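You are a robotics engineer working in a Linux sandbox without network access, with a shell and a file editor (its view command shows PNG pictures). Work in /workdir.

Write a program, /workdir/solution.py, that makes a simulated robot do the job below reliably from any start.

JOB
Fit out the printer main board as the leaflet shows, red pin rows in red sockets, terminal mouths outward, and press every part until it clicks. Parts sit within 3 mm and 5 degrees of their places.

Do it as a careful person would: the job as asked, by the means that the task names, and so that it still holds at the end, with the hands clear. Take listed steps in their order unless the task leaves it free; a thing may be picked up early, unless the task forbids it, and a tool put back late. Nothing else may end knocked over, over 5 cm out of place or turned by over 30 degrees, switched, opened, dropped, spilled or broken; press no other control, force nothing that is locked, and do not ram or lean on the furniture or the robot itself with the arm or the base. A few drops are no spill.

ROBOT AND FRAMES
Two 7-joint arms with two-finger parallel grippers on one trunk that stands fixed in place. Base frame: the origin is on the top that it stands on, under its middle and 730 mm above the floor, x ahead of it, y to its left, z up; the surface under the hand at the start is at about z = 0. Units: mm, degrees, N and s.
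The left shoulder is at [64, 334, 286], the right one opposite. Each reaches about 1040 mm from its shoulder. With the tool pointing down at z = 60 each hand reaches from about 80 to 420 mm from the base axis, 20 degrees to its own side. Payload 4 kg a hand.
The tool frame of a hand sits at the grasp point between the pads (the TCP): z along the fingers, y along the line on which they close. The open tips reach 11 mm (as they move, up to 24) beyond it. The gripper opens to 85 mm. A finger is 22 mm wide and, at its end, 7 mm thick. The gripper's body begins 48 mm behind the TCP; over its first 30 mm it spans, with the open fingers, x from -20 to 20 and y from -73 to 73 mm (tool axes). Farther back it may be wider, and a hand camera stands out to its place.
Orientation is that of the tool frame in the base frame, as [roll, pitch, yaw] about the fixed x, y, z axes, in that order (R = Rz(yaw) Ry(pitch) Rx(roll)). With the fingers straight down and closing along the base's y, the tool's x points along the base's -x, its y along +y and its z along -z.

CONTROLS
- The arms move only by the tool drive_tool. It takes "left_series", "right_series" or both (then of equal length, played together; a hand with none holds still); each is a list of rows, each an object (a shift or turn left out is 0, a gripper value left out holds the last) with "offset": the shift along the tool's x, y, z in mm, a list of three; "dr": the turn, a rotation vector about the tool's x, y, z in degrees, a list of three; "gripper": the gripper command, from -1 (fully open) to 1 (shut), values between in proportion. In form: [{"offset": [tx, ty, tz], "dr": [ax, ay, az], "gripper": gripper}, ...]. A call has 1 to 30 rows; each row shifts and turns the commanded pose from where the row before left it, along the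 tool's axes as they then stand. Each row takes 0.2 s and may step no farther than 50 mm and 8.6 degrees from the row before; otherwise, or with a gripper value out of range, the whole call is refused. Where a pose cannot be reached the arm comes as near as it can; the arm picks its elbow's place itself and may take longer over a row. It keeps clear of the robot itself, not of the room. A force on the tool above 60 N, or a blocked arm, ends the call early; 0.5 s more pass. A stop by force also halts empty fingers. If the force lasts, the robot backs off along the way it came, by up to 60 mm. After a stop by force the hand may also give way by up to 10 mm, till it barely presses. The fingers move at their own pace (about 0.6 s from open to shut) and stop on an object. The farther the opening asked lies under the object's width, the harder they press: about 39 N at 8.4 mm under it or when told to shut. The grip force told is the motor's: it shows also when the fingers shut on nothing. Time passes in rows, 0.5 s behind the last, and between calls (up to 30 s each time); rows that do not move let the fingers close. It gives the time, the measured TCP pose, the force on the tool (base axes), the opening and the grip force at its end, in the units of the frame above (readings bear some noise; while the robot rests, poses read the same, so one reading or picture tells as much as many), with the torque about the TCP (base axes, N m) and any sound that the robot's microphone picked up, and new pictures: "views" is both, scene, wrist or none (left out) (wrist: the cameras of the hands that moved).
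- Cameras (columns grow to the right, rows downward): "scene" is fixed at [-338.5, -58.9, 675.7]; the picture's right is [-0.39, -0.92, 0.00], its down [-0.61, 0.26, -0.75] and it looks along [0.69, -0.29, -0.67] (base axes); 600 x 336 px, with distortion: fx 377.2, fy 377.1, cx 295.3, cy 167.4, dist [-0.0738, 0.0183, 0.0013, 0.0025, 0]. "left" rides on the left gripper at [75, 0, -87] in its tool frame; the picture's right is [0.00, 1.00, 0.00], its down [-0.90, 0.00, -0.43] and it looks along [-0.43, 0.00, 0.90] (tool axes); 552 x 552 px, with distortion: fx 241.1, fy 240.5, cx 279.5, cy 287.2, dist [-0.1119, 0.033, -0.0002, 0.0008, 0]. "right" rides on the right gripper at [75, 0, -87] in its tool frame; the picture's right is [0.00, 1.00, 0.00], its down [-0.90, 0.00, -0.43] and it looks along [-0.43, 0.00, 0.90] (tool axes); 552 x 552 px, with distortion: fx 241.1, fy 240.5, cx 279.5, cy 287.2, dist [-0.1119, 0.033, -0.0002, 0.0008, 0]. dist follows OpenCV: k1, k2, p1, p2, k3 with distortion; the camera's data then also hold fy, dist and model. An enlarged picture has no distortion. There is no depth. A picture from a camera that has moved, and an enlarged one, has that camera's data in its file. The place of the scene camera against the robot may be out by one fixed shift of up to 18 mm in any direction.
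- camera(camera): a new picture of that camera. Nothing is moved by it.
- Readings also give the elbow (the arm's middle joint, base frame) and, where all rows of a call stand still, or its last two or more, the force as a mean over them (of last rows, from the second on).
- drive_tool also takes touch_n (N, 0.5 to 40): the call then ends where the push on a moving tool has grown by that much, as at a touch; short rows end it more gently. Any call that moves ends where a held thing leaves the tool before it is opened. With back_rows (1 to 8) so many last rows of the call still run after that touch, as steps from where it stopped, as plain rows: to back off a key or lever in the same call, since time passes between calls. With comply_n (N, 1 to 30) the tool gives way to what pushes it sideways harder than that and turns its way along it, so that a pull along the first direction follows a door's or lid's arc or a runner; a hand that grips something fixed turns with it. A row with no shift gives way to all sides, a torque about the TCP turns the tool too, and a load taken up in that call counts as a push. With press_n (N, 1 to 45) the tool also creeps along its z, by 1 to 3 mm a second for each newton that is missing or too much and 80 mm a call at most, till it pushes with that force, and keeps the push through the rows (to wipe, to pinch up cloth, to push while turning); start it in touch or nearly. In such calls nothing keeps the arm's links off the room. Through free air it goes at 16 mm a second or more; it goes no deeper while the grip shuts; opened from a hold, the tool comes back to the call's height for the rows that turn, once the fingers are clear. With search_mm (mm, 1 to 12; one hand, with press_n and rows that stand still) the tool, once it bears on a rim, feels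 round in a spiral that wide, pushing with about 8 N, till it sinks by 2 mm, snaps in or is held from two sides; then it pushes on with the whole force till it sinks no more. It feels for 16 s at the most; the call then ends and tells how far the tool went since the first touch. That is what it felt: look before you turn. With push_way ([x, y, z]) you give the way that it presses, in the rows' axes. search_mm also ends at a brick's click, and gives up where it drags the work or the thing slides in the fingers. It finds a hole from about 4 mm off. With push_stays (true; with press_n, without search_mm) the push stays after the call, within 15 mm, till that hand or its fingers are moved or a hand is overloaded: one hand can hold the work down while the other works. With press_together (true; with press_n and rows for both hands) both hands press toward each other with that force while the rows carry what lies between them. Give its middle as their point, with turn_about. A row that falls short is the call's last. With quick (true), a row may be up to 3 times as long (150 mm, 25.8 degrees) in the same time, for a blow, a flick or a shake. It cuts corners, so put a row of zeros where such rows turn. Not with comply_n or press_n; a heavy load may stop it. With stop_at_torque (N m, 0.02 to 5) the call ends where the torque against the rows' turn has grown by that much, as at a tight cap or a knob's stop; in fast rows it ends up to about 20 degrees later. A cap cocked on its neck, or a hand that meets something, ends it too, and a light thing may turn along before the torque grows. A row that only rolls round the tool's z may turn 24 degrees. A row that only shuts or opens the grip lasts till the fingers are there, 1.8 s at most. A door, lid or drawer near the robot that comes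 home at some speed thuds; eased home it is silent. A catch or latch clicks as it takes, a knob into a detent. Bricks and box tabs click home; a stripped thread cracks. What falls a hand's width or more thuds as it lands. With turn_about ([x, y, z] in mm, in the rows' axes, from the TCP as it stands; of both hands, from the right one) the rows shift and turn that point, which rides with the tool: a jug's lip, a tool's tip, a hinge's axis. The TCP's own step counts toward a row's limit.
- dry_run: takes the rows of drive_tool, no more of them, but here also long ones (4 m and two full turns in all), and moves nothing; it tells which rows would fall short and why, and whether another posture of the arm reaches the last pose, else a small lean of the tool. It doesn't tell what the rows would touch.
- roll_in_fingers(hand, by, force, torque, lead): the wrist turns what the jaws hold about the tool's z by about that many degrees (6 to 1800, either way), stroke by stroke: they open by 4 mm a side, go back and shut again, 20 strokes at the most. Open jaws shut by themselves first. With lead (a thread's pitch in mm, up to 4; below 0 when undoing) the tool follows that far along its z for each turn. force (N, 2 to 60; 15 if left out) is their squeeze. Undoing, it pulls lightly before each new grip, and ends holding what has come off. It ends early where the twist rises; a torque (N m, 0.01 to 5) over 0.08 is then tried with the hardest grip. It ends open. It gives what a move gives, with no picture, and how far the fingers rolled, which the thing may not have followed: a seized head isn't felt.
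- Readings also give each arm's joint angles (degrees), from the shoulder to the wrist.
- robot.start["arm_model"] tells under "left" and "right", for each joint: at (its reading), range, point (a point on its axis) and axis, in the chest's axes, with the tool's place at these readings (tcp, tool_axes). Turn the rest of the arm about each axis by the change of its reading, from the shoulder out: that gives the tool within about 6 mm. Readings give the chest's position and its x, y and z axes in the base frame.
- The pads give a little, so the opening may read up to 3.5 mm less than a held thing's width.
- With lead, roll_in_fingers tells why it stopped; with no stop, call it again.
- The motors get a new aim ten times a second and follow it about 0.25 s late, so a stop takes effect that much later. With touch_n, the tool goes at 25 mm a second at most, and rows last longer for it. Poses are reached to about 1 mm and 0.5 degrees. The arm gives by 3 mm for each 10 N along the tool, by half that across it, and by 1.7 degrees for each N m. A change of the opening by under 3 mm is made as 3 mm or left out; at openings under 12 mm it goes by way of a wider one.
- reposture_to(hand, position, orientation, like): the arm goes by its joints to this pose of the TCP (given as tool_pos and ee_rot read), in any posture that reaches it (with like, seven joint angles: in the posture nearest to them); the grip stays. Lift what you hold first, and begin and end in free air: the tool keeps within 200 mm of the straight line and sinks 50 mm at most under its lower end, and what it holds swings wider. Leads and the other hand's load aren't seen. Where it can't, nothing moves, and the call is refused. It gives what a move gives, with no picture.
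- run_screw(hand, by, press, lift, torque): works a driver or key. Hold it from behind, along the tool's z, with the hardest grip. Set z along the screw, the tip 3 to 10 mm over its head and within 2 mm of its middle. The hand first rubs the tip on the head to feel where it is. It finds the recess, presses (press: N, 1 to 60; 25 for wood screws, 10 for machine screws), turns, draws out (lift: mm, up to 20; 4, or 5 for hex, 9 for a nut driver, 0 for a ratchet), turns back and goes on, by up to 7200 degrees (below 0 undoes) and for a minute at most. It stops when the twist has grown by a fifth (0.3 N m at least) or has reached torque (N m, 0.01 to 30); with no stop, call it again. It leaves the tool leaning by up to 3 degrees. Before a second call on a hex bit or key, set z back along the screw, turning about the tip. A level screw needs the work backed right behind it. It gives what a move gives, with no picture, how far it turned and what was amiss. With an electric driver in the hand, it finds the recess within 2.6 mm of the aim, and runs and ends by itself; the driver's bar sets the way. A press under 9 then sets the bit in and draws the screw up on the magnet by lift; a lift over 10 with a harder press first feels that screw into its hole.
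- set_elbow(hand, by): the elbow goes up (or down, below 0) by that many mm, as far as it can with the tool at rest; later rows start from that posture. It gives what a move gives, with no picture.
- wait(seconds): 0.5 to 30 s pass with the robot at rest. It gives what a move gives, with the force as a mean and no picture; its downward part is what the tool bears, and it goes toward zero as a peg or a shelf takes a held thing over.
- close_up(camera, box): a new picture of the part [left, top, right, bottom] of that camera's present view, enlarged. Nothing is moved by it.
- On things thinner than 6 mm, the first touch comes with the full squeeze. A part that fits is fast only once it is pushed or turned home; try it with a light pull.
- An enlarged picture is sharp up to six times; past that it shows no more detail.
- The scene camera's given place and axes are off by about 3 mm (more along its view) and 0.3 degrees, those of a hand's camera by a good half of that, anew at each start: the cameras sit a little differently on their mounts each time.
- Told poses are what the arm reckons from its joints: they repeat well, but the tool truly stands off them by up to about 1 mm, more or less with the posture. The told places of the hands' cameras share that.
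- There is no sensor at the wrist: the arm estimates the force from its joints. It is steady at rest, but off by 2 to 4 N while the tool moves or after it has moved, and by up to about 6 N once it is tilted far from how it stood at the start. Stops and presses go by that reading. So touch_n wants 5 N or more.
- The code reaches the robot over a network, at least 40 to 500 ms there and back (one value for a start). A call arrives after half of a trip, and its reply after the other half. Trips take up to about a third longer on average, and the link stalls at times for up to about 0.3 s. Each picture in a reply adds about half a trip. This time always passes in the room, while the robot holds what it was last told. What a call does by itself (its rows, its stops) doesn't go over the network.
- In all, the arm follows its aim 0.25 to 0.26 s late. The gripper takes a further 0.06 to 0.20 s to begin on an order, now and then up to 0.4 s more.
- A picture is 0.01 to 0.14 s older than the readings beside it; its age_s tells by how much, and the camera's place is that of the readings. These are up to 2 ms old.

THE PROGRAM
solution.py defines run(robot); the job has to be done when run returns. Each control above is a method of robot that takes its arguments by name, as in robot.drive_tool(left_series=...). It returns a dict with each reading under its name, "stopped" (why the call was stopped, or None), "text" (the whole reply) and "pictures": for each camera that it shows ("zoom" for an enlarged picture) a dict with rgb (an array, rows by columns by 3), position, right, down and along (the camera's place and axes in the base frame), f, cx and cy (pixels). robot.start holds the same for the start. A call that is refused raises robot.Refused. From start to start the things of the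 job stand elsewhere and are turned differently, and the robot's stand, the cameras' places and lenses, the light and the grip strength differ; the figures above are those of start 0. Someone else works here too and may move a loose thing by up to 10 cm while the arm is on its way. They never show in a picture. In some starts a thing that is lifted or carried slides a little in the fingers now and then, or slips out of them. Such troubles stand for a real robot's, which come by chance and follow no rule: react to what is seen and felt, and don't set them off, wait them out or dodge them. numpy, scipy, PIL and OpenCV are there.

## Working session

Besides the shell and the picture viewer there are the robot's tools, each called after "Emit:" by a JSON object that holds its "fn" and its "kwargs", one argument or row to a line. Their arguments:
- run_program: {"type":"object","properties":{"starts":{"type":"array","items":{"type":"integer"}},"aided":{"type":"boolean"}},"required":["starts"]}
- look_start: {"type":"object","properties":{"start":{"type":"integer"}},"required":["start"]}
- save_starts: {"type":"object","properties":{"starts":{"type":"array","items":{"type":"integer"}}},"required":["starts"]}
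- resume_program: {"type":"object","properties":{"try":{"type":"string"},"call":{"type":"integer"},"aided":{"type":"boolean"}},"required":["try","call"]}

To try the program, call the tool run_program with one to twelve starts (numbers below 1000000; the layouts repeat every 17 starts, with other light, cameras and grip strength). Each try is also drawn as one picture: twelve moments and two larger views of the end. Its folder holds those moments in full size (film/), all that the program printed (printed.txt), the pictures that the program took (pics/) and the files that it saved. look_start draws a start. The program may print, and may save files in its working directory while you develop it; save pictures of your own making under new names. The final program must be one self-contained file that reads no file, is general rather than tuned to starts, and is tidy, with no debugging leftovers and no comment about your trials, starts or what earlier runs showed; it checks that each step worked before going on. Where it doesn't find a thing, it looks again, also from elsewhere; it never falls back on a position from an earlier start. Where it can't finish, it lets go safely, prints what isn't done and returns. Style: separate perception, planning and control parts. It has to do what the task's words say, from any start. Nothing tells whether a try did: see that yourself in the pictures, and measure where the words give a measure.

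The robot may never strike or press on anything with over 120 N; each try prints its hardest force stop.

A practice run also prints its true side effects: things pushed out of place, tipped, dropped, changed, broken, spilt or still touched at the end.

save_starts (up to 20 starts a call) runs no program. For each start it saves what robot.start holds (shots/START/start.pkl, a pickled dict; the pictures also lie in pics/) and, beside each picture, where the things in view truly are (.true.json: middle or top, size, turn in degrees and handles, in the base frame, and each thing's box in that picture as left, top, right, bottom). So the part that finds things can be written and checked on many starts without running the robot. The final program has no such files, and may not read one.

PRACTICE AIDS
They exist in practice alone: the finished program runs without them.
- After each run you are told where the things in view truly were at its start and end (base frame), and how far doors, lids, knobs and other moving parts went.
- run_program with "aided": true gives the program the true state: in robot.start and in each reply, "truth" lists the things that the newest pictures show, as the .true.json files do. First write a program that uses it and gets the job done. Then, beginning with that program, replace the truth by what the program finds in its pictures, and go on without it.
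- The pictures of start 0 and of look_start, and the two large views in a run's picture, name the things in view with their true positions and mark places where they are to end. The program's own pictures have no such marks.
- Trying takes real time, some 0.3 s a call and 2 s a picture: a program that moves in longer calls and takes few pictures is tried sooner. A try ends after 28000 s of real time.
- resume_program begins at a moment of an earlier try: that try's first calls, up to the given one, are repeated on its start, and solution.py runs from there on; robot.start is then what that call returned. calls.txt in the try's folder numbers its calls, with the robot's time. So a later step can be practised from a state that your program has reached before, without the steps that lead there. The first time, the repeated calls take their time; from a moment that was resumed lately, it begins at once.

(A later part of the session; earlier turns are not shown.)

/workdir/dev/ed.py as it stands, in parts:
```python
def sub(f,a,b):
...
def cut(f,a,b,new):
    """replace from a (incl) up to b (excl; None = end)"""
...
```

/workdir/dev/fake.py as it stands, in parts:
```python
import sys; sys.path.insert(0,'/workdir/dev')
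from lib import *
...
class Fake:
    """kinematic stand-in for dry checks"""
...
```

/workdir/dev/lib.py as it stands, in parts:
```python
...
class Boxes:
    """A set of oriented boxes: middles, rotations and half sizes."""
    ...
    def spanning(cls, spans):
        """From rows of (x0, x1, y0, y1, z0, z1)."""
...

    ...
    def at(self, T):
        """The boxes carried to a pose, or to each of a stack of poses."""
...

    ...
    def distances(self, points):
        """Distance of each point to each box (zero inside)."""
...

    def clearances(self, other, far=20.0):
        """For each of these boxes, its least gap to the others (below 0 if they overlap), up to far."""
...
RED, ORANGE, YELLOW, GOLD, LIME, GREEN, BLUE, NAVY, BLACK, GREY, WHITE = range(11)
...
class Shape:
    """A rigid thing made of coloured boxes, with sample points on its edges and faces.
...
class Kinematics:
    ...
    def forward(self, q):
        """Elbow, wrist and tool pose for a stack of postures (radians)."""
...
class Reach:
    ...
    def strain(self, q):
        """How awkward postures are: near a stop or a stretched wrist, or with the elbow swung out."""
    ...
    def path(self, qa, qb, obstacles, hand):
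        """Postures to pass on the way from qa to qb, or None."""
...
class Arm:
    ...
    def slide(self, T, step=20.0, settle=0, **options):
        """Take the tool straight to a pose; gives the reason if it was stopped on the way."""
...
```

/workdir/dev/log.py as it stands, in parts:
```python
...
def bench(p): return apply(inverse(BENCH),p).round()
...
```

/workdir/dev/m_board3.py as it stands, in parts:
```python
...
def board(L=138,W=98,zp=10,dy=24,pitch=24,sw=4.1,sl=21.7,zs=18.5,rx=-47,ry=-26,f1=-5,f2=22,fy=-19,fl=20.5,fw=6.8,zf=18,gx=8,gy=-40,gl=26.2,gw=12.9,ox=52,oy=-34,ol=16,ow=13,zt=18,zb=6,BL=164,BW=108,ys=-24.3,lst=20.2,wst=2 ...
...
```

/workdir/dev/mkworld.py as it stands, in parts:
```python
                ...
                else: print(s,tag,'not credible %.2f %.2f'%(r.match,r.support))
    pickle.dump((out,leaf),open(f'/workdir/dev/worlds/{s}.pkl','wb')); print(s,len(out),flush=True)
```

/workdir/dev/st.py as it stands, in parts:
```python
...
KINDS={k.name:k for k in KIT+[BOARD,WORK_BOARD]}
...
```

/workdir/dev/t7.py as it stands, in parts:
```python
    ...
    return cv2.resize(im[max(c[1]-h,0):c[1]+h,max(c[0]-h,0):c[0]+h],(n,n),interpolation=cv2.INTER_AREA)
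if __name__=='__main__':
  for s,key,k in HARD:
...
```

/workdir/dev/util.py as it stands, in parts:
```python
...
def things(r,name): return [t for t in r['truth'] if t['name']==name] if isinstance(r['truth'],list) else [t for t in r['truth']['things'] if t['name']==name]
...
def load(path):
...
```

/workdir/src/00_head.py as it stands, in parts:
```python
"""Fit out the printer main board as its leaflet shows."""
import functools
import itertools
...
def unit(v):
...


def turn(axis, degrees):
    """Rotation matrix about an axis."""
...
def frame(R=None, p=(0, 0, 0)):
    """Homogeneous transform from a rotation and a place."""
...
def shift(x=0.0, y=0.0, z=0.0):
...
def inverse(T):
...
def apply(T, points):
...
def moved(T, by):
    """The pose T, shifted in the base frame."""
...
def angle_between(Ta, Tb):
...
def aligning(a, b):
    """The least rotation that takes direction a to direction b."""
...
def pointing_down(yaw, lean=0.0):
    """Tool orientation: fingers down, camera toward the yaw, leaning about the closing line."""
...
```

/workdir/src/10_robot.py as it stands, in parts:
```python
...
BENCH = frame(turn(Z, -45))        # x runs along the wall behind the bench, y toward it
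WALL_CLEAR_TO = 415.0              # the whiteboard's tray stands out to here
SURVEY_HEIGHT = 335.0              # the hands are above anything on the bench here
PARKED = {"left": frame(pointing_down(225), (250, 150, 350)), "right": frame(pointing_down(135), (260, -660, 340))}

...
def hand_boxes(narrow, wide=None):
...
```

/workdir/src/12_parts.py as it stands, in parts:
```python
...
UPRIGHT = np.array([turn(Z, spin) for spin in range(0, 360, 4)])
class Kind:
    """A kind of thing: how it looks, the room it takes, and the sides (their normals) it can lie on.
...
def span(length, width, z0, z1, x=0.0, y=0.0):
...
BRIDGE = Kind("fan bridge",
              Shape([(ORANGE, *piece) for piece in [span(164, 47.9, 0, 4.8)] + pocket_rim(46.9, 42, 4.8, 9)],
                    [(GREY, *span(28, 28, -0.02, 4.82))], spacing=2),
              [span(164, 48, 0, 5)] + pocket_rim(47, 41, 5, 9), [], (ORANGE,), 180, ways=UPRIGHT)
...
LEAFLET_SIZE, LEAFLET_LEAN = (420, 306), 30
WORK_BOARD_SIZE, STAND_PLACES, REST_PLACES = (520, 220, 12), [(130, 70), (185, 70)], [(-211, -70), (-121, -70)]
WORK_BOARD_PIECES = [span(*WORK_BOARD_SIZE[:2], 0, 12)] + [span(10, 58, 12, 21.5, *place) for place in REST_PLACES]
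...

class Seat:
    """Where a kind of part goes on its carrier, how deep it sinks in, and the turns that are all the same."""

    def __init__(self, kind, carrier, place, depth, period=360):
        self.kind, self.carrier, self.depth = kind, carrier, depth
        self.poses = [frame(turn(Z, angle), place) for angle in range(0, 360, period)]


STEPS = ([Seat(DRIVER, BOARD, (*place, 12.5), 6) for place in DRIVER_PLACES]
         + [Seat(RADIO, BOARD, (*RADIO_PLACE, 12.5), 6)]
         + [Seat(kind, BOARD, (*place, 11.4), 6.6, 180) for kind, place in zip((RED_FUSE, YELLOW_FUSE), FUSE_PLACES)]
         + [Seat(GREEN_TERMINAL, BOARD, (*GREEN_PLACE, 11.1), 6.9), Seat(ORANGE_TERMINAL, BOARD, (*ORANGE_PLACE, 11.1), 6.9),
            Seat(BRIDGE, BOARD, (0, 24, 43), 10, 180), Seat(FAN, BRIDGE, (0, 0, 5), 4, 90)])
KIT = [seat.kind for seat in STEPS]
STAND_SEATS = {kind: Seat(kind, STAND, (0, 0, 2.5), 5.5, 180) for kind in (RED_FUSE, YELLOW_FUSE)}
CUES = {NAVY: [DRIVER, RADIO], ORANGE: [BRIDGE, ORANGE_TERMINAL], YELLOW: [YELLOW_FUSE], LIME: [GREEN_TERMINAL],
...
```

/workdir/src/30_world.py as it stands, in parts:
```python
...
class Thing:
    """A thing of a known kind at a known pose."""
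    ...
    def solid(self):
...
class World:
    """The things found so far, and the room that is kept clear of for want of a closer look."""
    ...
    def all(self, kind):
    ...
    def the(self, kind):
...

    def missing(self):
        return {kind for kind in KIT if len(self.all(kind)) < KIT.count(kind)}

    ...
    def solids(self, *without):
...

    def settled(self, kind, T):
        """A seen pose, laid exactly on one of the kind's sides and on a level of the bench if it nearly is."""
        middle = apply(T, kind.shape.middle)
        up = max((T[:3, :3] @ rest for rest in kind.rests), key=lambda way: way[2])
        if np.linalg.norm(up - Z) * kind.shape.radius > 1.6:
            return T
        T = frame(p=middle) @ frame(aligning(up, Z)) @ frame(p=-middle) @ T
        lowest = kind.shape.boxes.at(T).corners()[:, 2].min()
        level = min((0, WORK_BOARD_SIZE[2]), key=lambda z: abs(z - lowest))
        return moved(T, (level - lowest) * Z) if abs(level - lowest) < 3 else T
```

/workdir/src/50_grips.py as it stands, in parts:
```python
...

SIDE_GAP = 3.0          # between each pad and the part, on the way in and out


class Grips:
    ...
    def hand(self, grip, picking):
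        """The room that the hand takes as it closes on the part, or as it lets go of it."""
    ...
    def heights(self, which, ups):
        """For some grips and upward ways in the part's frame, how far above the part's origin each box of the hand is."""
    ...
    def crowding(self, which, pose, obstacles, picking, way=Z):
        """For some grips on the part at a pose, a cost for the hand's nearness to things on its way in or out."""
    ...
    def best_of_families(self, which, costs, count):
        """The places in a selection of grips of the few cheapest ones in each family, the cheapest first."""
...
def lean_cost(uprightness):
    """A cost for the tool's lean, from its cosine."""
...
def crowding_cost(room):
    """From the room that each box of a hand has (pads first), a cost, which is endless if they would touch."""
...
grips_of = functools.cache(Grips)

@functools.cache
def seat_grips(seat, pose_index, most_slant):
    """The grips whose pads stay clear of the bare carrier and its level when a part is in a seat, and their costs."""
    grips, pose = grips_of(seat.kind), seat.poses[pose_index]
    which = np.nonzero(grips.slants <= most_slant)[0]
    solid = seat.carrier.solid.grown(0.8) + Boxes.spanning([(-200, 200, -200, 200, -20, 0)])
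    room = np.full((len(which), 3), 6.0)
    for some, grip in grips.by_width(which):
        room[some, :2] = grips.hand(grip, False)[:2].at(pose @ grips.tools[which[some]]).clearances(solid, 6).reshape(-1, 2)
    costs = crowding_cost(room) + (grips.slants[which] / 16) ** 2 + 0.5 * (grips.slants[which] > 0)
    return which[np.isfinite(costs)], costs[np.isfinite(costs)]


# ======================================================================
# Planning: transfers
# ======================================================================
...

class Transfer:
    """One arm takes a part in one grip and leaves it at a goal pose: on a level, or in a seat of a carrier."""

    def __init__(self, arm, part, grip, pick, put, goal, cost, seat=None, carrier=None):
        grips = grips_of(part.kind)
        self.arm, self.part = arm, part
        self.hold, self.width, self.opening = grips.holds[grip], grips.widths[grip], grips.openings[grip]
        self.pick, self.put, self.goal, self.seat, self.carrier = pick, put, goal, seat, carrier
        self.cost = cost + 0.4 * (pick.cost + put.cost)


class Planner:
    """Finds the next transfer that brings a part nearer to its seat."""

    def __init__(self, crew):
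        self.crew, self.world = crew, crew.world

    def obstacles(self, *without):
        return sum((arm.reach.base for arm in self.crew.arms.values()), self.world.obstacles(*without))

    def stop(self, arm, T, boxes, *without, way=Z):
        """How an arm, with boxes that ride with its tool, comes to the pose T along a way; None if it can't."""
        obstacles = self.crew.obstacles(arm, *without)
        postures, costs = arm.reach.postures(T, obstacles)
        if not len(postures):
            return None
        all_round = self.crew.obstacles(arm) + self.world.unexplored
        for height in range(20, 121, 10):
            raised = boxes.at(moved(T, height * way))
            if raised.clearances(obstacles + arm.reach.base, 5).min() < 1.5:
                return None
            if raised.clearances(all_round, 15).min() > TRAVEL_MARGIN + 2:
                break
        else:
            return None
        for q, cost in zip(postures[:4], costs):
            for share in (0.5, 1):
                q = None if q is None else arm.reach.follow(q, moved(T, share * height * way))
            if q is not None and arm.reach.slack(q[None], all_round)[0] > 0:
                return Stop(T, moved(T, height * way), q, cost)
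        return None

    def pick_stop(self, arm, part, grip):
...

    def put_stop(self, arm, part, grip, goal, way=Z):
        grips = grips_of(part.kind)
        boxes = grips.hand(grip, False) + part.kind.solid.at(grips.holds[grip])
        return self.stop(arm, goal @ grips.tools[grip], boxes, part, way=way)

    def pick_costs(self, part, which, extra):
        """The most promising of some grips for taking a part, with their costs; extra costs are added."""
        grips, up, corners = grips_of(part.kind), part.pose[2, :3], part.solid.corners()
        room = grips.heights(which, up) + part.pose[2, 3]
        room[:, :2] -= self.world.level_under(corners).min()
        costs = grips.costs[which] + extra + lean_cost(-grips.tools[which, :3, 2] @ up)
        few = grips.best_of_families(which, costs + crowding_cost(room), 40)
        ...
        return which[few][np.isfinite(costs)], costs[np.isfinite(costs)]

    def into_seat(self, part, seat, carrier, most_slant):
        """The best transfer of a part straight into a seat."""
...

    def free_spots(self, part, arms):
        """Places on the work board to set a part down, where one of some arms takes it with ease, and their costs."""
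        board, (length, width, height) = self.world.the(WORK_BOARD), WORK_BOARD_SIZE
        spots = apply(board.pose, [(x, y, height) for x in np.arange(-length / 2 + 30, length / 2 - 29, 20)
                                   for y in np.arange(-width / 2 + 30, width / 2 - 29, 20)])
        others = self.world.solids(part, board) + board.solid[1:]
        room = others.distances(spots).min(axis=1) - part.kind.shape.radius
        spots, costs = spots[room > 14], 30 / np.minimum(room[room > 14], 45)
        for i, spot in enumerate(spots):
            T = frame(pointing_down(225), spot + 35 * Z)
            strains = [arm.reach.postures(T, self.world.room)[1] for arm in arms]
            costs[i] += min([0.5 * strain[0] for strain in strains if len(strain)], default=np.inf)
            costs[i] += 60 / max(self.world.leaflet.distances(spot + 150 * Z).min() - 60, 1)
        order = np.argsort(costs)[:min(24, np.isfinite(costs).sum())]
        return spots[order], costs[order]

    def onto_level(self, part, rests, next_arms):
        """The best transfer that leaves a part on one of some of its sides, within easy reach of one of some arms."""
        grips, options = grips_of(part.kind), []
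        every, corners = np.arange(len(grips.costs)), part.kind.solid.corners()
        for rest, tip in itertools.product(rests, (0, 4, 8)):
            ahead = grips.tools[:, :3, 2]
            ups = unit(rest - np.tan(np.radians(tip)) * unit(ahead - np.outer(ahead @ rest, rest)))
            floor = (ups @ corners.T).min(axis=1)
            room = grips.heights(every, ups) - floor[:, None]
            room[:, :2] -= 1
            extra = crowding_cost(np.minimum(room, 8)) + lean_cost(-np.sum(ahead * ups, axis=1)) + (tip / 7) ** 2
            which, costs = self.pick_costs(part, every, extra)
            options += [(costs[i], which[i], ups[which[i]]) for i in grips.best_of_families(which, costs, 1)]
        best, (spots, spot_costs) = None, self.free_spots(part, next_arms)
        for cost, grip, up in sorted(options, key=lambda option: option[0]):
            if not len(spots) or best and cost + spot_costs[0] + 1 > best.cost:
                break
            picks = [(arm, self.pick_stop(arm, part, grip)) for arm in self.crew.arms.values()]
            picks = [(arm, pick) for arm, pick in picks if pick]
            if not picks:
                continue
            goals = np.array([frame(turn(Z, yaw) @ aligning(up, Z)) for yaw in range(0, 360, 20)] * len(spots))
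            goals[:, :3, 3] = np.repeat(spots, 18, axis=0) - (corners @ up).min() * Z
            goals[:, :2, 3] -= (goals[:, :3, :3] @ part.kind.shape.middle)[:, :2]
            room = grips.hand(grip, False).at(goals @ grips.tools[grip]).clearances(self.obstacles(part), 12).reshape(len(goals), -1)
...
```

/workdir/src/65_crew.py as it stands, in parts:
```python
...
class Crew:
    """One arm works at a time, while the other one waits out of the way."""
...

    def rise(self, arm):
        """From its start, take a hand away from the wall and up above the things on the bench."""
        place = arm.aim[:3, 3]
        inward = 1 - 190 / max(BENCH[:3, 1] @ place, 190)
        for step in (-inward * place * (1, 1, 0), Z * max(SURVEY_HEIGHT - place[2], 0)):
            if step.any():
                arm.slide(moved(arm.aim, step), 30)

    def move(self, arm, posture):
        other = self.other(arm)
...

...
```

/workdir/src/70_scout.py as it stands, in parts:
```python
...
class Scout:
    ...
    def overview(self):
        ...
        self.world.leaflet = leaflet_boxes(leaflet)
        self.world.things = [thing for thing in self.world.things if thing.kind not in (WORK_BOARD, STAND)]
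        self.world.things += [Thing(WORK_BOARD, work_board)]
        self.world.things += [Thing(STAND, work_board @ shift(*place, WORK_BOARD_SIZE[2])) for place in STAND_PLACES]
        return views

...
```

```bash
cd /workdir && cat dev/a.txt | grep -v ^R; cat dev/a.txt | grep ^R | sort -k5 -n | head -14; cat > /tmp/e1.py <<'EOF'
import sys; sys.path.insert(0,'/workdir/dev')
from ed import *
sub('10_robot.py','''SURVEY_HEIGHT = 335.0              # the hands are above anything on the bench here
''','''LEAFLET_CLEAR_AT = 295.0           # open fingers pass over the leaflet's top here
SURVEY_HEIGHT = 335.0              # the hands are well above anything on the bench here
''')
cut('65_crew.py','    def rise(self, arm):','    def move(self, arm, posture):','''    def rise(self, arm):
        """From its start, take a hand over the leaflet, away from the wall and up above the things on the bench."""
        x, y, z = arm.aim[:3, 3]
        share = 190 / max(BENCH[:3, 1] @ (x, y, 0), 190)
        for place in ((x, y, max(z, LEAFLET_CLEAR_AT)), (x * share, y * share, max(z, SURVEY_HEIGHT))):
            if np.linalg.norm(place - arm.aim[:3, 3]) > 1:
                arm.slide(frame(arm.aim[:3, :3], place), 30)

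''')
sub('12_parts.py','''    """Where a kind of part goes on its carrier, how deep it sinks in, and the turns that are all the same."""

    def __init__(self, kind, carrier, place, depth, period=360):
        self.kind, self.carrier, self.depth = kind, carrier, depth
''','''    """Where a kind of part goes on its carrier, how deep it sinks in, and the turns that are all the same.

    The tool may slant from the part's axis by so many degrees as it puts the part in.
    """

    def __init__(self, kind, carrier, place, depth, period=360, slant=30):
        self.kind, self.carrier, self.depth, self.slant = kind, carrier, depth, slant
''')
sub('12_parts.py','(*place, 11.4), 6.6, 180)','(*place, 11.4), 6.6, 180, 55)')
cut('12_parts.py','STAND_SEATS = ','CUES = ','')
cut('12_parts.py','WORK_BOARD_SIZE, STAND_PLACES','class Seat:','''WORK_BOARD_SIZE = (520, 220, 12)
WORK_BOARD_PIECES = ([span(*WORK_BOARD_SIZE[:2], 0, 12)] + [span(10, 58, 12, 21.5, x, -70) for x in (-211, -121)]
                     + [span(21.3, 7.8, 12, 20, x, 70) for x in (130, 185)])     # the bridge's rests and two fuse stands
WORK_BOARD = Kind("work board", Shape([(GREY, *piece) for piece in WORK_BOARD_PIECES], spacing=20), WORK_BOARD_PIECES)


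''')
cut('70_scout.py','        self.world.things = [thing for','        return views','''        self.world.put(self.world.the(WORK_BOARD) or Thing(WORK_BOARD, work_board), work_board)
''')
cut('30_world.py','    def settled(self, kind, T):',None,'''    def settled(self, kind, T):
        """A seen pose, laid exactly on one of the kind's sides and on a level of the bench if it nearly is."""
        flat = laid_flat(kind, T)
        if np.radians(angle_between(flat, T)) * kind.shape.radius > 1.6:
            return T
        lowest = kind.shape.boxes.at(flat).corners()[:, 2].min()
        level = min((0, WORK_BOARD_SIZE[2]), key=lambda z: abs(z - lowest))
        return moved(flat, (level - lowest) * Z) if abs(level - lowest) < 3 else flat


def laid_flat(kind, T):
    """A pose, tipped about the thing's middle onto the nearest of its sides."""
    middle = apply(T, kind.shape.middle)
    up = max((T[:3, :3] @ rest for rest in kind.rests), key=lambda way: way[2])
    return shift(*middle) @ frame(aligning(up, Z)) @ shift(*-middle) @ T
''')
cut('50_grips.py','@functools.cache\ndef seat_grips','    solid = seat.carrier','''@functools.cache
def seat_grips(seat, pose_index):
    """The grips whose pads stay clear of the bare carrier when a part is in a seat, and their costs."""
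    grips, pose = grips_of(seat.kind), seat.poses[pose_index]
    which = np.nonzero(grips.slants <= seat.slant)[0]
''')
cut('50_grips.py','class Transfer:','class Planner:','''class Transfer:
    """One arm takes a part in one grip and leaves it at a goal pose: on a level, or in a seat."""

    def __init__(self, arm, part, grip, pick, put, goal, cost, seat=None):
        grips = grips_of(part.kind)
        self.arm, self.part, self.pick, self.put, self.goal, self.seat = arm, part, pick, put, goal, seat
        self.hold, self.width, self.opening = grips.holds[grip], grips.widths[grip], grips.openings[grip]
        self.cost = cost + 0.4 * (pick.cost + put.cost) + np.abs(pick.posture - put.posture).max() / 4


''')
sub('50_grips.py','''    def stop(self, arm, T, boxes, *without, way=Z):
        """How an arm, with boxes that ride with its tool, comes to the pose T along a way; None if it can't."""
        obstacles = self.crew.obstacles(arm, *without)
        postures, costs = arm.reach.postures(T, obstacles)
''','''    def stop(self, arm, T, boxes, *without, way=Z, near=None):
        """How an arm, with boxes that ride with its tool, comes to the pose T along a way; None if it can't."""
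        obstacles = self.crew.obstacles(arm, *without)
        postures, _ = arm.reach.postures(T, obstacles, near)
''')
sub('50_grips.py','''        for q, cost in zip(postures[:4], costs):
''','''        for q, cost in zip(postures[:4], arm.reach.strain(postures[:4])):
''')
cut('50_grips.py','    def put_stop(','    def pick_costs(','''    def put_stop(self, arm, part, grip, goal, pick, way=Z):
        grips = grips_of(part.kind)
        boxes = grips.hand(grip, False) + part.kind.solid.at(grips.holds[grip])
        return self.stop(arm, goal @ grips.tools[grip], boxes, part, way=way, near=pick.posture)

''')
cut('50_grips.py','    def into_seat(','    def free_spots(','''    def into_seat(self, part, seat):
        """The best transfer of a part straight into a seat."""
        grips, carrier, options = grips_of(part.kind), self.world.the(seat.carrier), []
        for index, pose in enumerate(seat.poses):
            goal = carrier.pose @ pose
            which, costs = self.pick_costs(part, *seat_grips(seat, index))
            totals = costs + grips.crowding(which, goal, self.obstacles(part, carrier), False, goal[:3, 2])
            totals += grips.crowding(which, goal, carrier.solid, False, goal[:3, 2]) / 4
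            options += [(totals[i], which[i], goal) for i in grips.best_of_families(which, totals, 1)]
        best = None
        for cost, grip, goal in sorted(options, key=lambda option: option[0]):
            if best and cost > best.cost:
                break
            for arm in self.crew.arms.values():
                pick = self.pick_stop(arm, part, grip)
                put = pick and self.put_stop(arm, part, grip, goal, pick, goal[:3, 2])
                if put:
                    best = cheaper(best, Transfer(arm, part, grip, pick, put, goal, cost, seat))
        return best

''')
cut('50_grips.py','    def free_spots(',None,'''    def free_spots(self, part, arms):
        """Places on the work board to set a part down, where one of some arms takes it with ease, and their costs."""
        board, (length, width, height) = self.world.the(WORK_BOARD), WORK_BOARD_SIZE
        spots = apply(board.pose, [(x, y, height) for x in np.arange(-length / 2 + 30, length / 2 - 29, 20)
                                   for y in np.arange(-width / 2 + 30, width / 2 - 29, 20)])
        others = self.world.solids(part, board) + board.solid[1:]
        room = others.distances(spots).min(axis=1) - min(part.kind.shape.radius, 30)
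        spots, costs = spots[room > 12], 30 / np.minimum(room[room > 12], 45)
        for i, spot in enumerate(spots):
            T = frame(pointing_down(225), spot + 35 * Z)
            strains = [arm.reach.postures(T, self.world.room)[1] for arm in arms]
            costs[i] += min([0.5 * strain[0] for strain in strains if len(strain)], default=np.inf)
            costs[i] += 60 / max(self.world.leaflet.distances(spot + 150 * Z).min() - 60, 1)
            costs[i] += np.linalg.norm(spot - part.middle) / 400
        order = np.argsort(costs)[:min(40, np.isfinite(costs).sum())]
        return spots[order], costs[order]

    def levelling_grips(self, part, rests):
        """Grips in which a part can be taken and set down on one of some sides: cost, grip and the part's upward way."""
        grips, options = grips_of(part.kind), []
        every, corners, ahead = np.arange(len(grips.costs)), part.kind.solid.corners(), grips.tools[:, :3, 2]
        for rest, tip in itertools.product(rests, (0, 4, 8)):
            ups = unit(rest - np.tan(np.radians(tip)) * unit(ahead - np.outer(ahead @ rest, rest)))
            room = grips.heights(every, ups) - (ups @ corners.T).min(axis=1)[:, None]
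            room[:, :2] -= 1
            extra = crowding_cost(np.minimum(room, 8)) + lean_cost(-np.sum(ahead * ups, axis=1)) + (tip / 7) ** 2
            which, costs = self.pick_costs(part, every, extra)
            options += [(costs[i], which[i], ups[which[i]]) for i in grips.best_of_families(which, costs, 1)]
        return sorted(options, key=lambda option: option[0])

    def level_goals(self, part, up, spots):
        """The poses of a part with one way up at each of some spots, at every turn."""
        goals = np.array([frame(R @ aligning(up, Z)) for R in UPRIGHT[::5]] * len(spots))
        goals[:, :3, 3] = np.repeat(spots, len(goals) // len(spots), axis=0) - (part.kind.solid.corners() @ up).min() * Z
        goals[:, :2, 3] -= (goals[:, :3, :3] @ part.kind.shape.middle)[:, :2]
        return goals

    def awkwardness(self, arm, tools, boxes, part):
        """A rough cost for each of many tool poses: how near things are, and how far the arm has to stretch."""
        room = boxes.at(tools).clearances(self.obstacles(part), 12).reshape(len(tools), -1)
        wrists = tools[:, :3, 3] - tools[:, :3, 2] * arm.reach.kin.hand
        return crowding_cost(room) + ((np.linalg.norm(wrists - arm.reach.kin.shoulder, axis=1) - 480) / 200) ** 4

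    def onto_level(self, part, rests, next_arms, leads_on=None):
        """The best transfer that leaves a part on one of some sides, where one of some arms can go on with it."""
        grips, (spots, spot_costs), found = grips_of(part.kind), self.free_spots(part, next_arms), []
        for cost, grip, up in self.levelling_grips(part, rests) if len(spots) else ():
            if len(found) > 5 or found and cost + spot_costs[0] > min(transfer.cost for transfer in found):
                break
            picks = [(arm, self.pick_stop(arm, part, grip)) for arm in self.crew.arms.values()]
            if not any(pick for _, pick in picks):
                continue
            goals = self.level_goals(part, up, spots)
            costs = np.repeat(spot_costs, len(goals) // len(spots))
            if abs(up[2]) < 0.5:
                slanted = [goals @ shift(z=part.kind.shape.high[2] - 5) @ frame(aligning(Z, -unit(up) - Z), 20 * unit(up + Z))]
                costs = costs + np.min([self.awkwardness(arm, slanted[0], HAND_CORE, part) for arm in next_arms], axis=0)
            for arm, pick in picks:
                if not pick:
                    continue
                boxes = grips.hand(grip, False)
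                totals = costs + self.awkwardness(arm, goals @ grips.tools[grip], boxes, part)
                for i in np.argsort(totals)[:12]:
                    put = np.isfinite(totals[i]) and self.put_stop(arm, part, grip, goals[i], pick)
                    if put:
                        found.append(Transfer(arm, part, grip, pick, put, goals[i], cost + totals[i]))
        for transfer in sorted(found, key=lambda transfer: transfer.cost)[:8]:
            with self.world.supposing(part, self.world.settled(part.kind, laid_flat(part.kind, transfer.goal))):
                if leads_on is None or leads_on():
                    return transfer
        return None

    def inserters(self, seat):
        """The arms that reach a seat best."""
        grips, goal = grips_of(seat.kind), self.world.the(seat.carrier).pose @ seat.poses[0]
        least = 37 if seat.slant > 45 else 0
        which = np.nonzero((grips.slants >= least) & (grips.slants <= seat.slant))[0]
        which = which[grips.best_of_families(which, grips.costs[which], 1)]
        costs = {arm: min(min(arm.reach.postures(goal @ grips.tools[grip], self.crew.obstacles(arm))[1], default=np.inf)
                          + ((grips.slants[grip] - least) / 9) ** 2 for grip in which) for arm in self.crew.arms.values()}
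        return [arm for arm, cost in costs.items() if cost <= min(costs.values()) + 1]

    def next_transfer(self, seat):
        """The transfer to make next for a seat, or None."""
        kind, arms, both = seat.kind, self.inserters(seat), list(self.crew.arms.values())
        sides = [rest for rest in kind.rests if abs(rest[2]) < 0.5]
        ready = [Z] if any(rest[2] > 0.99 for rest in kind.rests) else sides

        def inserted(part):
            return self.into_seat(part, seat)

        def readied(part):
            return self.onto_level(part, ready, arms, lambda: inserted(part))

        def turned_over(part):
            return self.onto_level(part, sides, both, lambda: readied(part)) if sides else None

        def brought_out(part):
            return self.onto_level(part, kind.rests, both)

        def freed(part):
            near = [thing for thing in self.world.loose() if thing is not part and thing.kind is not BRIDGE
                    and np.linalg.norm(thing.middle - part.middle) < 80]
            near.sort(key=lambda thing: np.linalg.norm(thing.middle - part.middle))
            return next(filter(None, (self.onto_level(thing, thing.kind.rests, both) for thing in near)), None)

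        parts = [part for part in self.world.loose() if part.kind is kind]
        for plan in (inserted, readied, turned_over, brought_out, freed):
            found = functools.reduce(cheaper, map(plan, parts), None)
            if found:
                return found
        return None


def cheaper(a, b):
    return b if a is None or b and b.cost < a.cost else a
''')
sub('50_grips.py','''SIDE_GAP = 3.0          # between each pad and the part, on the way in and out
''','''SIDE_GAP = 3.0          # between each pad and the part, on the way in and out
HAND_CORE = Boxes.spanning([(-5, 5, -20, 20, -15, 10)] * 2 + [(-25, 25, -45, 45, -60, -25), (-45, 45, -45, 45, -260, -80)])
''')
sub('30_world.py','''    def missing(self):''','''    def loose(self):
        """The parts that are still to be fitted."""
        return [thing for thing in self.things if thing.kind in KIT and not thing.seat]

    @contextlib.contextmanager
    def supposing(self, part, pose):
        """For planning ahead: as if a part lay elsewhere."""
        real, part.pose = part.pose, pose
        yield
        part.pose = real

    def missing(self):''')
sub('00_head.py','import functools','import contextlib\nimport functools')
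EOF
python3 /tmp/e1.py && python3 dev/build.py && cd dev && cat > t_plan.py <<'EOF'
from st import *
from fake import Fake
import time
def world(s):
    out,leaf=pickle.load(open(f'/workdir/dev/worlds/{s}.pkl','rb')); w=World(); w.leaflet=leaf; w.unexplored=Boxes.spanning([(-900,900,-900,900,0,36)])
    for n,T in out:
        t=Thing(KINDS[n],T)
        if all(np.linalg.norm(t.middle-x.middle)>5 for x in w.all(t.kind)): w.things.append(t)
    return w
def lean(T): return np.degrees(np.arccos(min(1,-T[2,2])))*(1 if T[2,0]>0 else -1)
def desc(t):
    g=t.hold; return 't%.0f %s w%.0f s%.0f %.0f>%.0f %s c%.1f'%(np.degrees(np.arccos(np.clip(t.part.pose[2,2],-1,1))),t.arm.name[0],t.width,np.degrees(np.arccos(min(1,-g[2,2]))),lean(t.pick.tool),lean(t.put.tool),'seat' if t.seat else apply(inverse(BENCH),t.goal[:3,3])[:2].round().astype(int),t.cost)
def play(s,w,quiet=False):
    c=Crew(Fake(s),w); p=Planner(c); t00=time.time(); n=0; worst=0
    for seat in STEPS:
        out=[]; bad=False
        if not [x for x in w.loose() if x.kind is seat.kind]: continue
        for k in range(5):
            t0=time.time(); t=p.next_transfer(seat); worst=max(worst,time.time()-t0)
            if not t:
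                bad=True; out.append('NONE '+str([(apply(inverse(BENCH),x.middle).round(),round(np.degrees(np.arccos(np.clip(x.pose[2,2],-1,1))))) for x in w.all(seat.kind) if not x.seat])); break
            n+=1; bad|=t.cost>(17 if seat.slant>45 else 12)
            with w.supposing(t.part,shift(z=-500)):
                way=t.arm.reach.path(t.pick.posture,t.put.posture,c.obstacles(t.arm)+w.unexplored,hand_boxes(t.width)+t.part.kind.solid.at(t.hold))
            top=max(t.arm.reach.kin.forward(q)[2][0][2,3] for q in way) if way else -1; bad|=top<0 or top>220
            out.append(('' if t.part.kind is seat.kind else t.part.kind.name+' ')+desc(t)+' p%d/%.0f %.0fs'%(len(way or []),top,time.time()-t0))
            if t.seat is seat: t.part.pose=t.goal; t.part.seat=seat; break
            t.part.pose=w.settled(t.part.kind,laid_flat(t.part.kind,t.goal))
        if not quiet or bad or len(out)>2: print(s,seat.kind.name[:6],' | '.join(out),flush=True)
    print(s,'transfers',n,'time %.0f worst %.0f'%(time.time()-t00,worst),flush=True)
if __name__=='__main__':
    for s in sys.argv[1:]:
        if s!='q': play(int(s),world(s),'q' in sys.argv)
EOF
export OMP_NUM_THREADS=1; python3 t_plan.py 0
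```

```text
0 14
1 14
2 14
3 17
4 ('stepper driver', (-17.0, -148.0, 12.0)) not credible 0.34 0.17
4 13
5 14
6 14
7 ('stepper driver', (16.0, -179.0, 7.0)) not credible 0.31 0.19
7 13
9 14
8 14
R 4 stepper_driver 0.34 0.17 1.2 (-17.0, -148.0, 12.0)
R 7 stepper_driver 0.31 0.19 1.6 (16.0, -179.0, 7.0)
R 4 radio_module 0.68 0.46 1.7 (106.0, -96.0, 19.0)
R 4 green_terminal 0.78 0.52 0.5 (250.0, -350.0, 19.0)
R 4 fan_bridge 0.90 0.59 1.3 (76.0, -168.0, 26.0)
R 4 stepper_driver 0.78 0.59 1.6 (110.0, -28.0, 19.0)
R 5 stepper_driver 0.81 0.61 1.5 (83.0, -265.0, 9.0)
R 7 stepper_driver 0.81 0.61 1.8 (93.0, -251.0, 9.0)
R 2 green_terminal 0.90 0.62 0.9 (416.0, -233.0, 11.0)
R 8 orange_terminal 1.00 0.62 1.2 (181.0, -398.0, 7.0)
R 4 orange_terminal 0.99 0.63 1.5 (371.0, -248.0, 19.0)
R 8 green_terminal 0.77 0.63 0.9 (366.0, -305.0, 19.0)
R 2 fan 0.95 0.64 2.5 (150.0, -313.0, 17.0)
R 3 stepper_driver 0.72 0.64 2.8 (173.0, 8.0, 9.0)
0 steppe t0 l w13 s0 -0>0 seat c2.3 p2/184 2s
0 steppe t0 l w13 s0 -0>0 seat c2.9 p3/123 1s
0 steppe t104 l w20 s68 -37>60 [239  80] c10.0 p2/454 2s | t0 l w13 s0 0>0 seat c2.7 p2/123 1s
0 steppe t104 l w20 s112 -8>-8 [209  55] c5.6 p1/84 6s | t104 l w20 s75 -29>67 [180  22] c14.5 p3/428 2s | t0 l w13 s0 -0>0 seat c2.4 p2/448 1s
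0 steppe t180 l w15 s112 67>64 [119   1] c13.2 p0/-1 9s | t180 l w20 s165 -15>57 [571   7] c6.7 p2/252 8s | t104 r w13 s38 67>-38 [220  21] c8.2 p5/405 1s | t0 l w13 s0 -0>0 seat c2.6 p3/123 1s
0 radio  t0 l w34 s8 -8>-7 seat c4.1 p1/84 1s
0 red fu t87 l w19 s38 49>-38 seat c13.3 p2/516 1s
0 yellow NONE [(array([355., 107.,  14.]), 87)]
0 green  t90 r w24 s38 53>-38 [200  21] c5.7 p4/417 3s | t0 l w24 s0 -0>0 seat c2.2 p2/449 1s
0 orange t90 l w14 s75 -15>67 [121   2] c10.2 p3/441 2s | t0 l w13 s0 -0>0 seat c2.6 p2/429 1s
0 fan br t0 l w48 s0 0>-0 seat c2.1 p2/105 1s
0 fan t24 r w40 s23 34>22 seat c6.5 p1/112 4s
0 transfers 19 time 64 worst 20
```

```bash
cd /workdir && ls -la . src dev && wc -l src/*.py && cat dev/a.txt | tail -30; ps aux | grep python | head
```

```text
.:
total 40
drwxr-xr-x  9 agent agent 4096 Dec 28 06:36 .
drwxr-xr-x 22 root  root  4096 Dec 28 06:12 ..
drwxr-xr-x  4 agent agent 4096 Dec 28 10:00 dev
drwxr-xr-x  2 agent agent 4096 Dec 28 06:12 pics
drwxr-xr-x 40 agent agent 4096 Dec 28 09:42 runs
drwxr-xr-x 19 agent agent 4096 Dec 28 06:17 shots
-rw-r--r--  1 agent agent 3009 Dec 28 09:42 solution.py
drwxr-xr-x  2 agent agent 4096 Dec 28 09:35 src
drwxr-xr-x  3 agent agent 4096 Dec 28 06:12 start0
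drwxr-xr-x  2 agent agent 4096 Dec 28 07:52 v

dev:
total 287512
drwxr-xr-x 4 agent agent     4096 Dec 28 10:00 .
drwxr-xr-x 9 agent agent     4096 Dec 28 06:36 ..
drwxr-xr-x 2 agent agent     4096 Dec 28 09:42 __pycache__
-rw-r--r-- 1 agent agent    10688 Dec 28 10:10 a.txt
-rw-r--r-- 1 agent agent     5412 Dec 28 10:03 b.txt
-rw-r--r-- 1 agent agent    12437 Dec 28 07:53 b3_0.pkl
-rw-r--r-- 1 agent agent    12437 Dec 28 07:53 b3_7.pkl
-rw-r--r-- 1 agent agent     1185 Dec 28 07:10 board.pkl
-rw-r--r-- 1 agent agent     1010 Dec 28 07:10 board2.pkl
-rw-r--r-- 1 agent agent      199 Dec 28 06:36 build.py
-rw-r--r-- 1 agent agent    10629 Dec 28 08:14 cal.pkl
-rw-r--r-- 1 agent agent     5381 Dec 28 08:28 cal_0.pkl
-rw-r--r-- 1 agent agent     5381 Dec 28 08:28 cal_8.pkl
-rw-r--r-- 1 agent agent     3971 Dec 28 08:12 cat0.py
-rw-r--r-- 1 agent agent     2387 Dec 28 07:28 collect.py
-rw-r--r-- 1 agent agent      731 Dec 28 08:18 dbg.py
-rw-r--r-- 1 agent agent     1761 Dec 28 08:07 dim2.py
-rw-r--r-- 1 agent agent 36584348 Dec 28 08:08 dim_bridge.pkl
-rw-r--r-- 1 agent agent 36584362 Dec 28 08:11 dim_driver.pkl
-rw-r--r-- 1 agent agent 36584262 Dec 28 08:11 dim_fan.pkl
-rw-r--r-- 1 agent agent 36584384 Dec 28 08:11 dim_green.pkl
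-rw-r--r-- 1 agent agent 36584385 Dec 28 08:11 dim_orange.pkl
-rw-r--r-- 1 agent agent 36584422 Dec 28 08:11 dim_radio.pkl
-rw-r--r-- 1 agent agent 36584448 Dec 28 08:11 dim_red.pkl
-rw-r--r-- 1 agent agent 36584449 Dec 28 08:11 dim_yellow.pkl
-rw-r--r-- 1 agent agent     4468 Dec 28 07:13 dims.py
-rw-r--r-- 1 agent agent      398 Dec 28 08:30 ed.py
-rw-r--r-- 1 agent agent     2448 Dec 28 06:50 explore.py
-rw-r--r-- 1 agent agent     1769 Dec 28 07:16 fake.py
-rw-r--r-- 1 agent agent      188 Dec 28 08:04 go0.sh
-rw-r--r-- 1 agent agent   108312 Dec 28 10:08 lib.py
-rw-r--r-- 1 agent agent    33369 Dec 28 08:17 loc_0.pkl
-rw-r--r-- 1 agent agent    32369 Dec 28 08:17 loc_8.pkl
-rw-r--r-- 1 agent agent     2987 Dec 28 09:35 log.py
-rw-r--r-- 1 agent agent     1495 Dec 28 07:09 m_board.py
-rw-r--r-- 1 agent agent     1385 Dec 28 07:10 m_board2.py
-rw-r--r-- 1 agent agent     1856 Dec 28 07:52 m_board3.py
-rw-r--r-- 1 agent agent     3032 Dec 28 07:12 m_parts.py
-rw-r--r-- 1 agent agent     1644 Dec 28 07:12 m_parts2.py
-rw-r--r-- 1 agent agent     1374 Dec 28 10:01 mkworld.py
-rw-r--r-- 1 agent agent  1262281 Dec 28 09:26 o.png
-rw-r--r-- 1 agent agent     1139 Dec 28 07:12 poses.pkl
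-rw-r--r-- 1 agent agent      575 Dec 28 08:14 rep0.py
-rw-r--r-- 1 agent agent      557 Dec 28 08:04 see0.py
-rw-r--r-- 1 agent agent      970 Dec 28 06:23 sheet.py
-rw-r--r-- 1 agent agent      364 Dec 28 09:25 st.py
-rw-r--r-- 1 agent agent      470 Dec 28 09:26 t1.py
-rw-r--r-- 1 agent agent      827 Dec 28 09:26 t2.py
-rw-r--r-- 1 agent agent      677 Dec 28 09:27 t3.py
-rw-r--r-- 1 agent agent      905 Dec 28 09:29 t4.py
-rw-r--r-- 1 agent agent      756 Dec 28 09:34 t5.py
-rw-r--r-- 1 agent agent      273 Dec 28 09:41 t6.py
-rw-r--r-- 1 agent agent     1627 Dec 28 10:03 t7.py
-rw-r--r-- 1 agent agent     1157 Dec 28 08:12 t_board.py
-rw-r--r-- 1 agent agent     1692 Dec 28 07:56 t_col.py
-rw-r--r-- 1 agent agent      496 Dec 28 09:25 t_leads.py
-rw-r--r-- 1 agent agent      435 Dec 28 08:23 t_leaf.py
-rw-r--r-- 1 agent agent      654 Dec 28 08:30 t_park.py
-rw-r--r-- 1 agent agent     2274 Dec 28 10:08 t_plan.py
-rw-r--r-- 1 agent agent     1258 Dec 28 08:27 t_surv.py
-rw-r--r-- 1 agent agent     4044 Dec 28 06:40 util.py
-rw-r--r-- 1 agent agent     2518 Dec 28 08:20 vw.py
drwxr-xr-x 2 agent agent     4096 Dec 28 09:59 worlds

src:
total 152
drwxr-xr-x 2 agent agent  4096 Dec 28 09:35 .
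drwxr-xr-x 9 agent agent  4096 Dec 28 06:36 ..
-rw-r--r-- 1 agent agent  2553 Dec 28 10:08 00_head.py
-rw-r--r-- 1 agent agent  4306 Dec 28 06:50 05_boxes.py
-rw-r--r-- 1 agent agent  4177 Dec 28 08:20 07_shape.py
-rw-r--r-- 1 agent agent  3142 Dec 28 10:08 10_robot.py
-rw-r--r-- 1 agent agent  7278 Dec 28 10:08 12_parts.py
-rw-r--r-- 1 agent agent  4699 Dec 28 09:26 20_view.py
-rw-r--r-- 1 agent agent 18018 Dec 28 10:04 25_fit.py
-rw-r--r-- 1 agent agent  9682 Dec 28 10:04 27_find.py
-rw-r--r-- 1 agent agent  3636 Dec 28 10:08 30_world.py
-rw-r--r-- 1 agent agent  3532 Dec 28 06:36 40_kin.py
-rw-r--r-- 1 agent agent  8254 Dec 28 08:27 45_motion.py
-rw-r--r-- 1 agent agent  2398 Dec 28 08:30 47_sight.py
-rw-r--r-- 1 agent agent 18596 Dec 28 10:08 50_grips.py
-rw-r--r-- 1 agent agent  5490 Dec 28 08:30 60_arm.py
-rw-r--r-- 1 agent agent  3155 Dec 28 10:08 65_crew.py
-rw-r--r-- 1 agent agent  5295 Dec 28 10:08 70_scout.py
-rw-r--r-- 1 agent agent  4101 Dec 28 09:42 80_handler.py
    94 src/00_head.py
    88 src/05_boxes.py
    79 src/07_shape.py
    67 src/10_robot.py
   126 src/12_parts.py
    99 src/20_view.py
   306 src/25_fit.py
   201 src/27_find.py
    90 src/30_world.py
    71 src/40_kin.py
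   167 src/45_motion.py
    50 src/47_sight.py
   326 src/50_grips.py
   129 src/60_arm.py
    70 src/65_crew.py
   102 src/70_scout.py
    83 src/80_handler.py
  2148 total
R 14 fan 0.96 0.88 1.6 (261.0, -393.0, 14.0)
R 14 red_fuse 0.95 0.83 1.2 (353.0, -334.0, 14.0)
14 13
R 15 stepper_driver 0.91 0.76 1.3 (159.0, 20.0, 7.0)
R 15 stepper_driver 0.91 0.78 1.5 (111.0, -40.0, 19.0)
R 15 stepper_driver 0.90 0.80 1.1 (86.0, -87.0, 19.0)
R 15 radio_module 0.87 0.70 1.2 (173.0, -41.0, 19.0)
R 15 fan_bridge 0.94 0.86 1.1 (81.0, -180.0, 26.0)
R 15 stepper_driver 0.90 0.79 1.6 (174.0, -104.0, 19.0)
R 15 stepper_driver 0.83 0.74 1.7 (275.0, -112.0, 11.0)
R 15 green_terminal 0.98 0.78 0.6 (341.0, -200.0, 19.0)
R 15 red_fuse 0.98 0.86 0.8 (401.0, -226.0, 2.0)
R 15 orange_terminal 1.00 0.83 0.9 (217.0, -434.0, 7.0)
R 15 yellow_fuse 0.98 0.89 0.9 (366.0, -372.0, 14.0)
R 15 fan 0.97 0.86 0.6 (280.0, -482.0, 7.0)
15 14
R 16 stepper_driver 0.78 0.72 1.8 (139.0, 45.0, 9.0)
R 16 stepper_driver 0.89 0.82 0.9 (105.0, -57.0, 19.0)
R 16 stepper_driver 0.71 0.66 1.5 (178.0, -31.0, 19.0)
R 16 stepper_driver 0.86 0.71 2.0 (142.0, -74.0, 19.0)
R 16 fan_bridge 0.83 0.80 1.6 (81.0, -180.0, 26.0)
R 16 stepper_driver 0.90 0.80 1.3 (252.0, -126.0, 19.0)
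R 16 radio_module 0.22 0.00 5.4 (207.0, -177.0, 19.0)
16 ('radio module', (207.0, -177.0, 19.0)) not credible 0.22 0.00
R 16 green_terminal 0.97 0.80 1.2 (228.0, -281.0, 19.0)
R 16 yellow_fuse 0.98 0.86 1.1 (334.0, -239.0, 14.0)
R 16 fan 0.95 0.68 1.1 (302.0, -366.0, 19.0)
R 16 red_fuse 0.97 0.84 1.2 (372.0, -324.0, 14.0)
R 16 orange_terminal 0.99 0.71 1.0 (469.0, -299.0, 12.0)
16 13
agent     5231  0.0  0.0   4320  2668 ?        S    10:11   0:00 grep python
```

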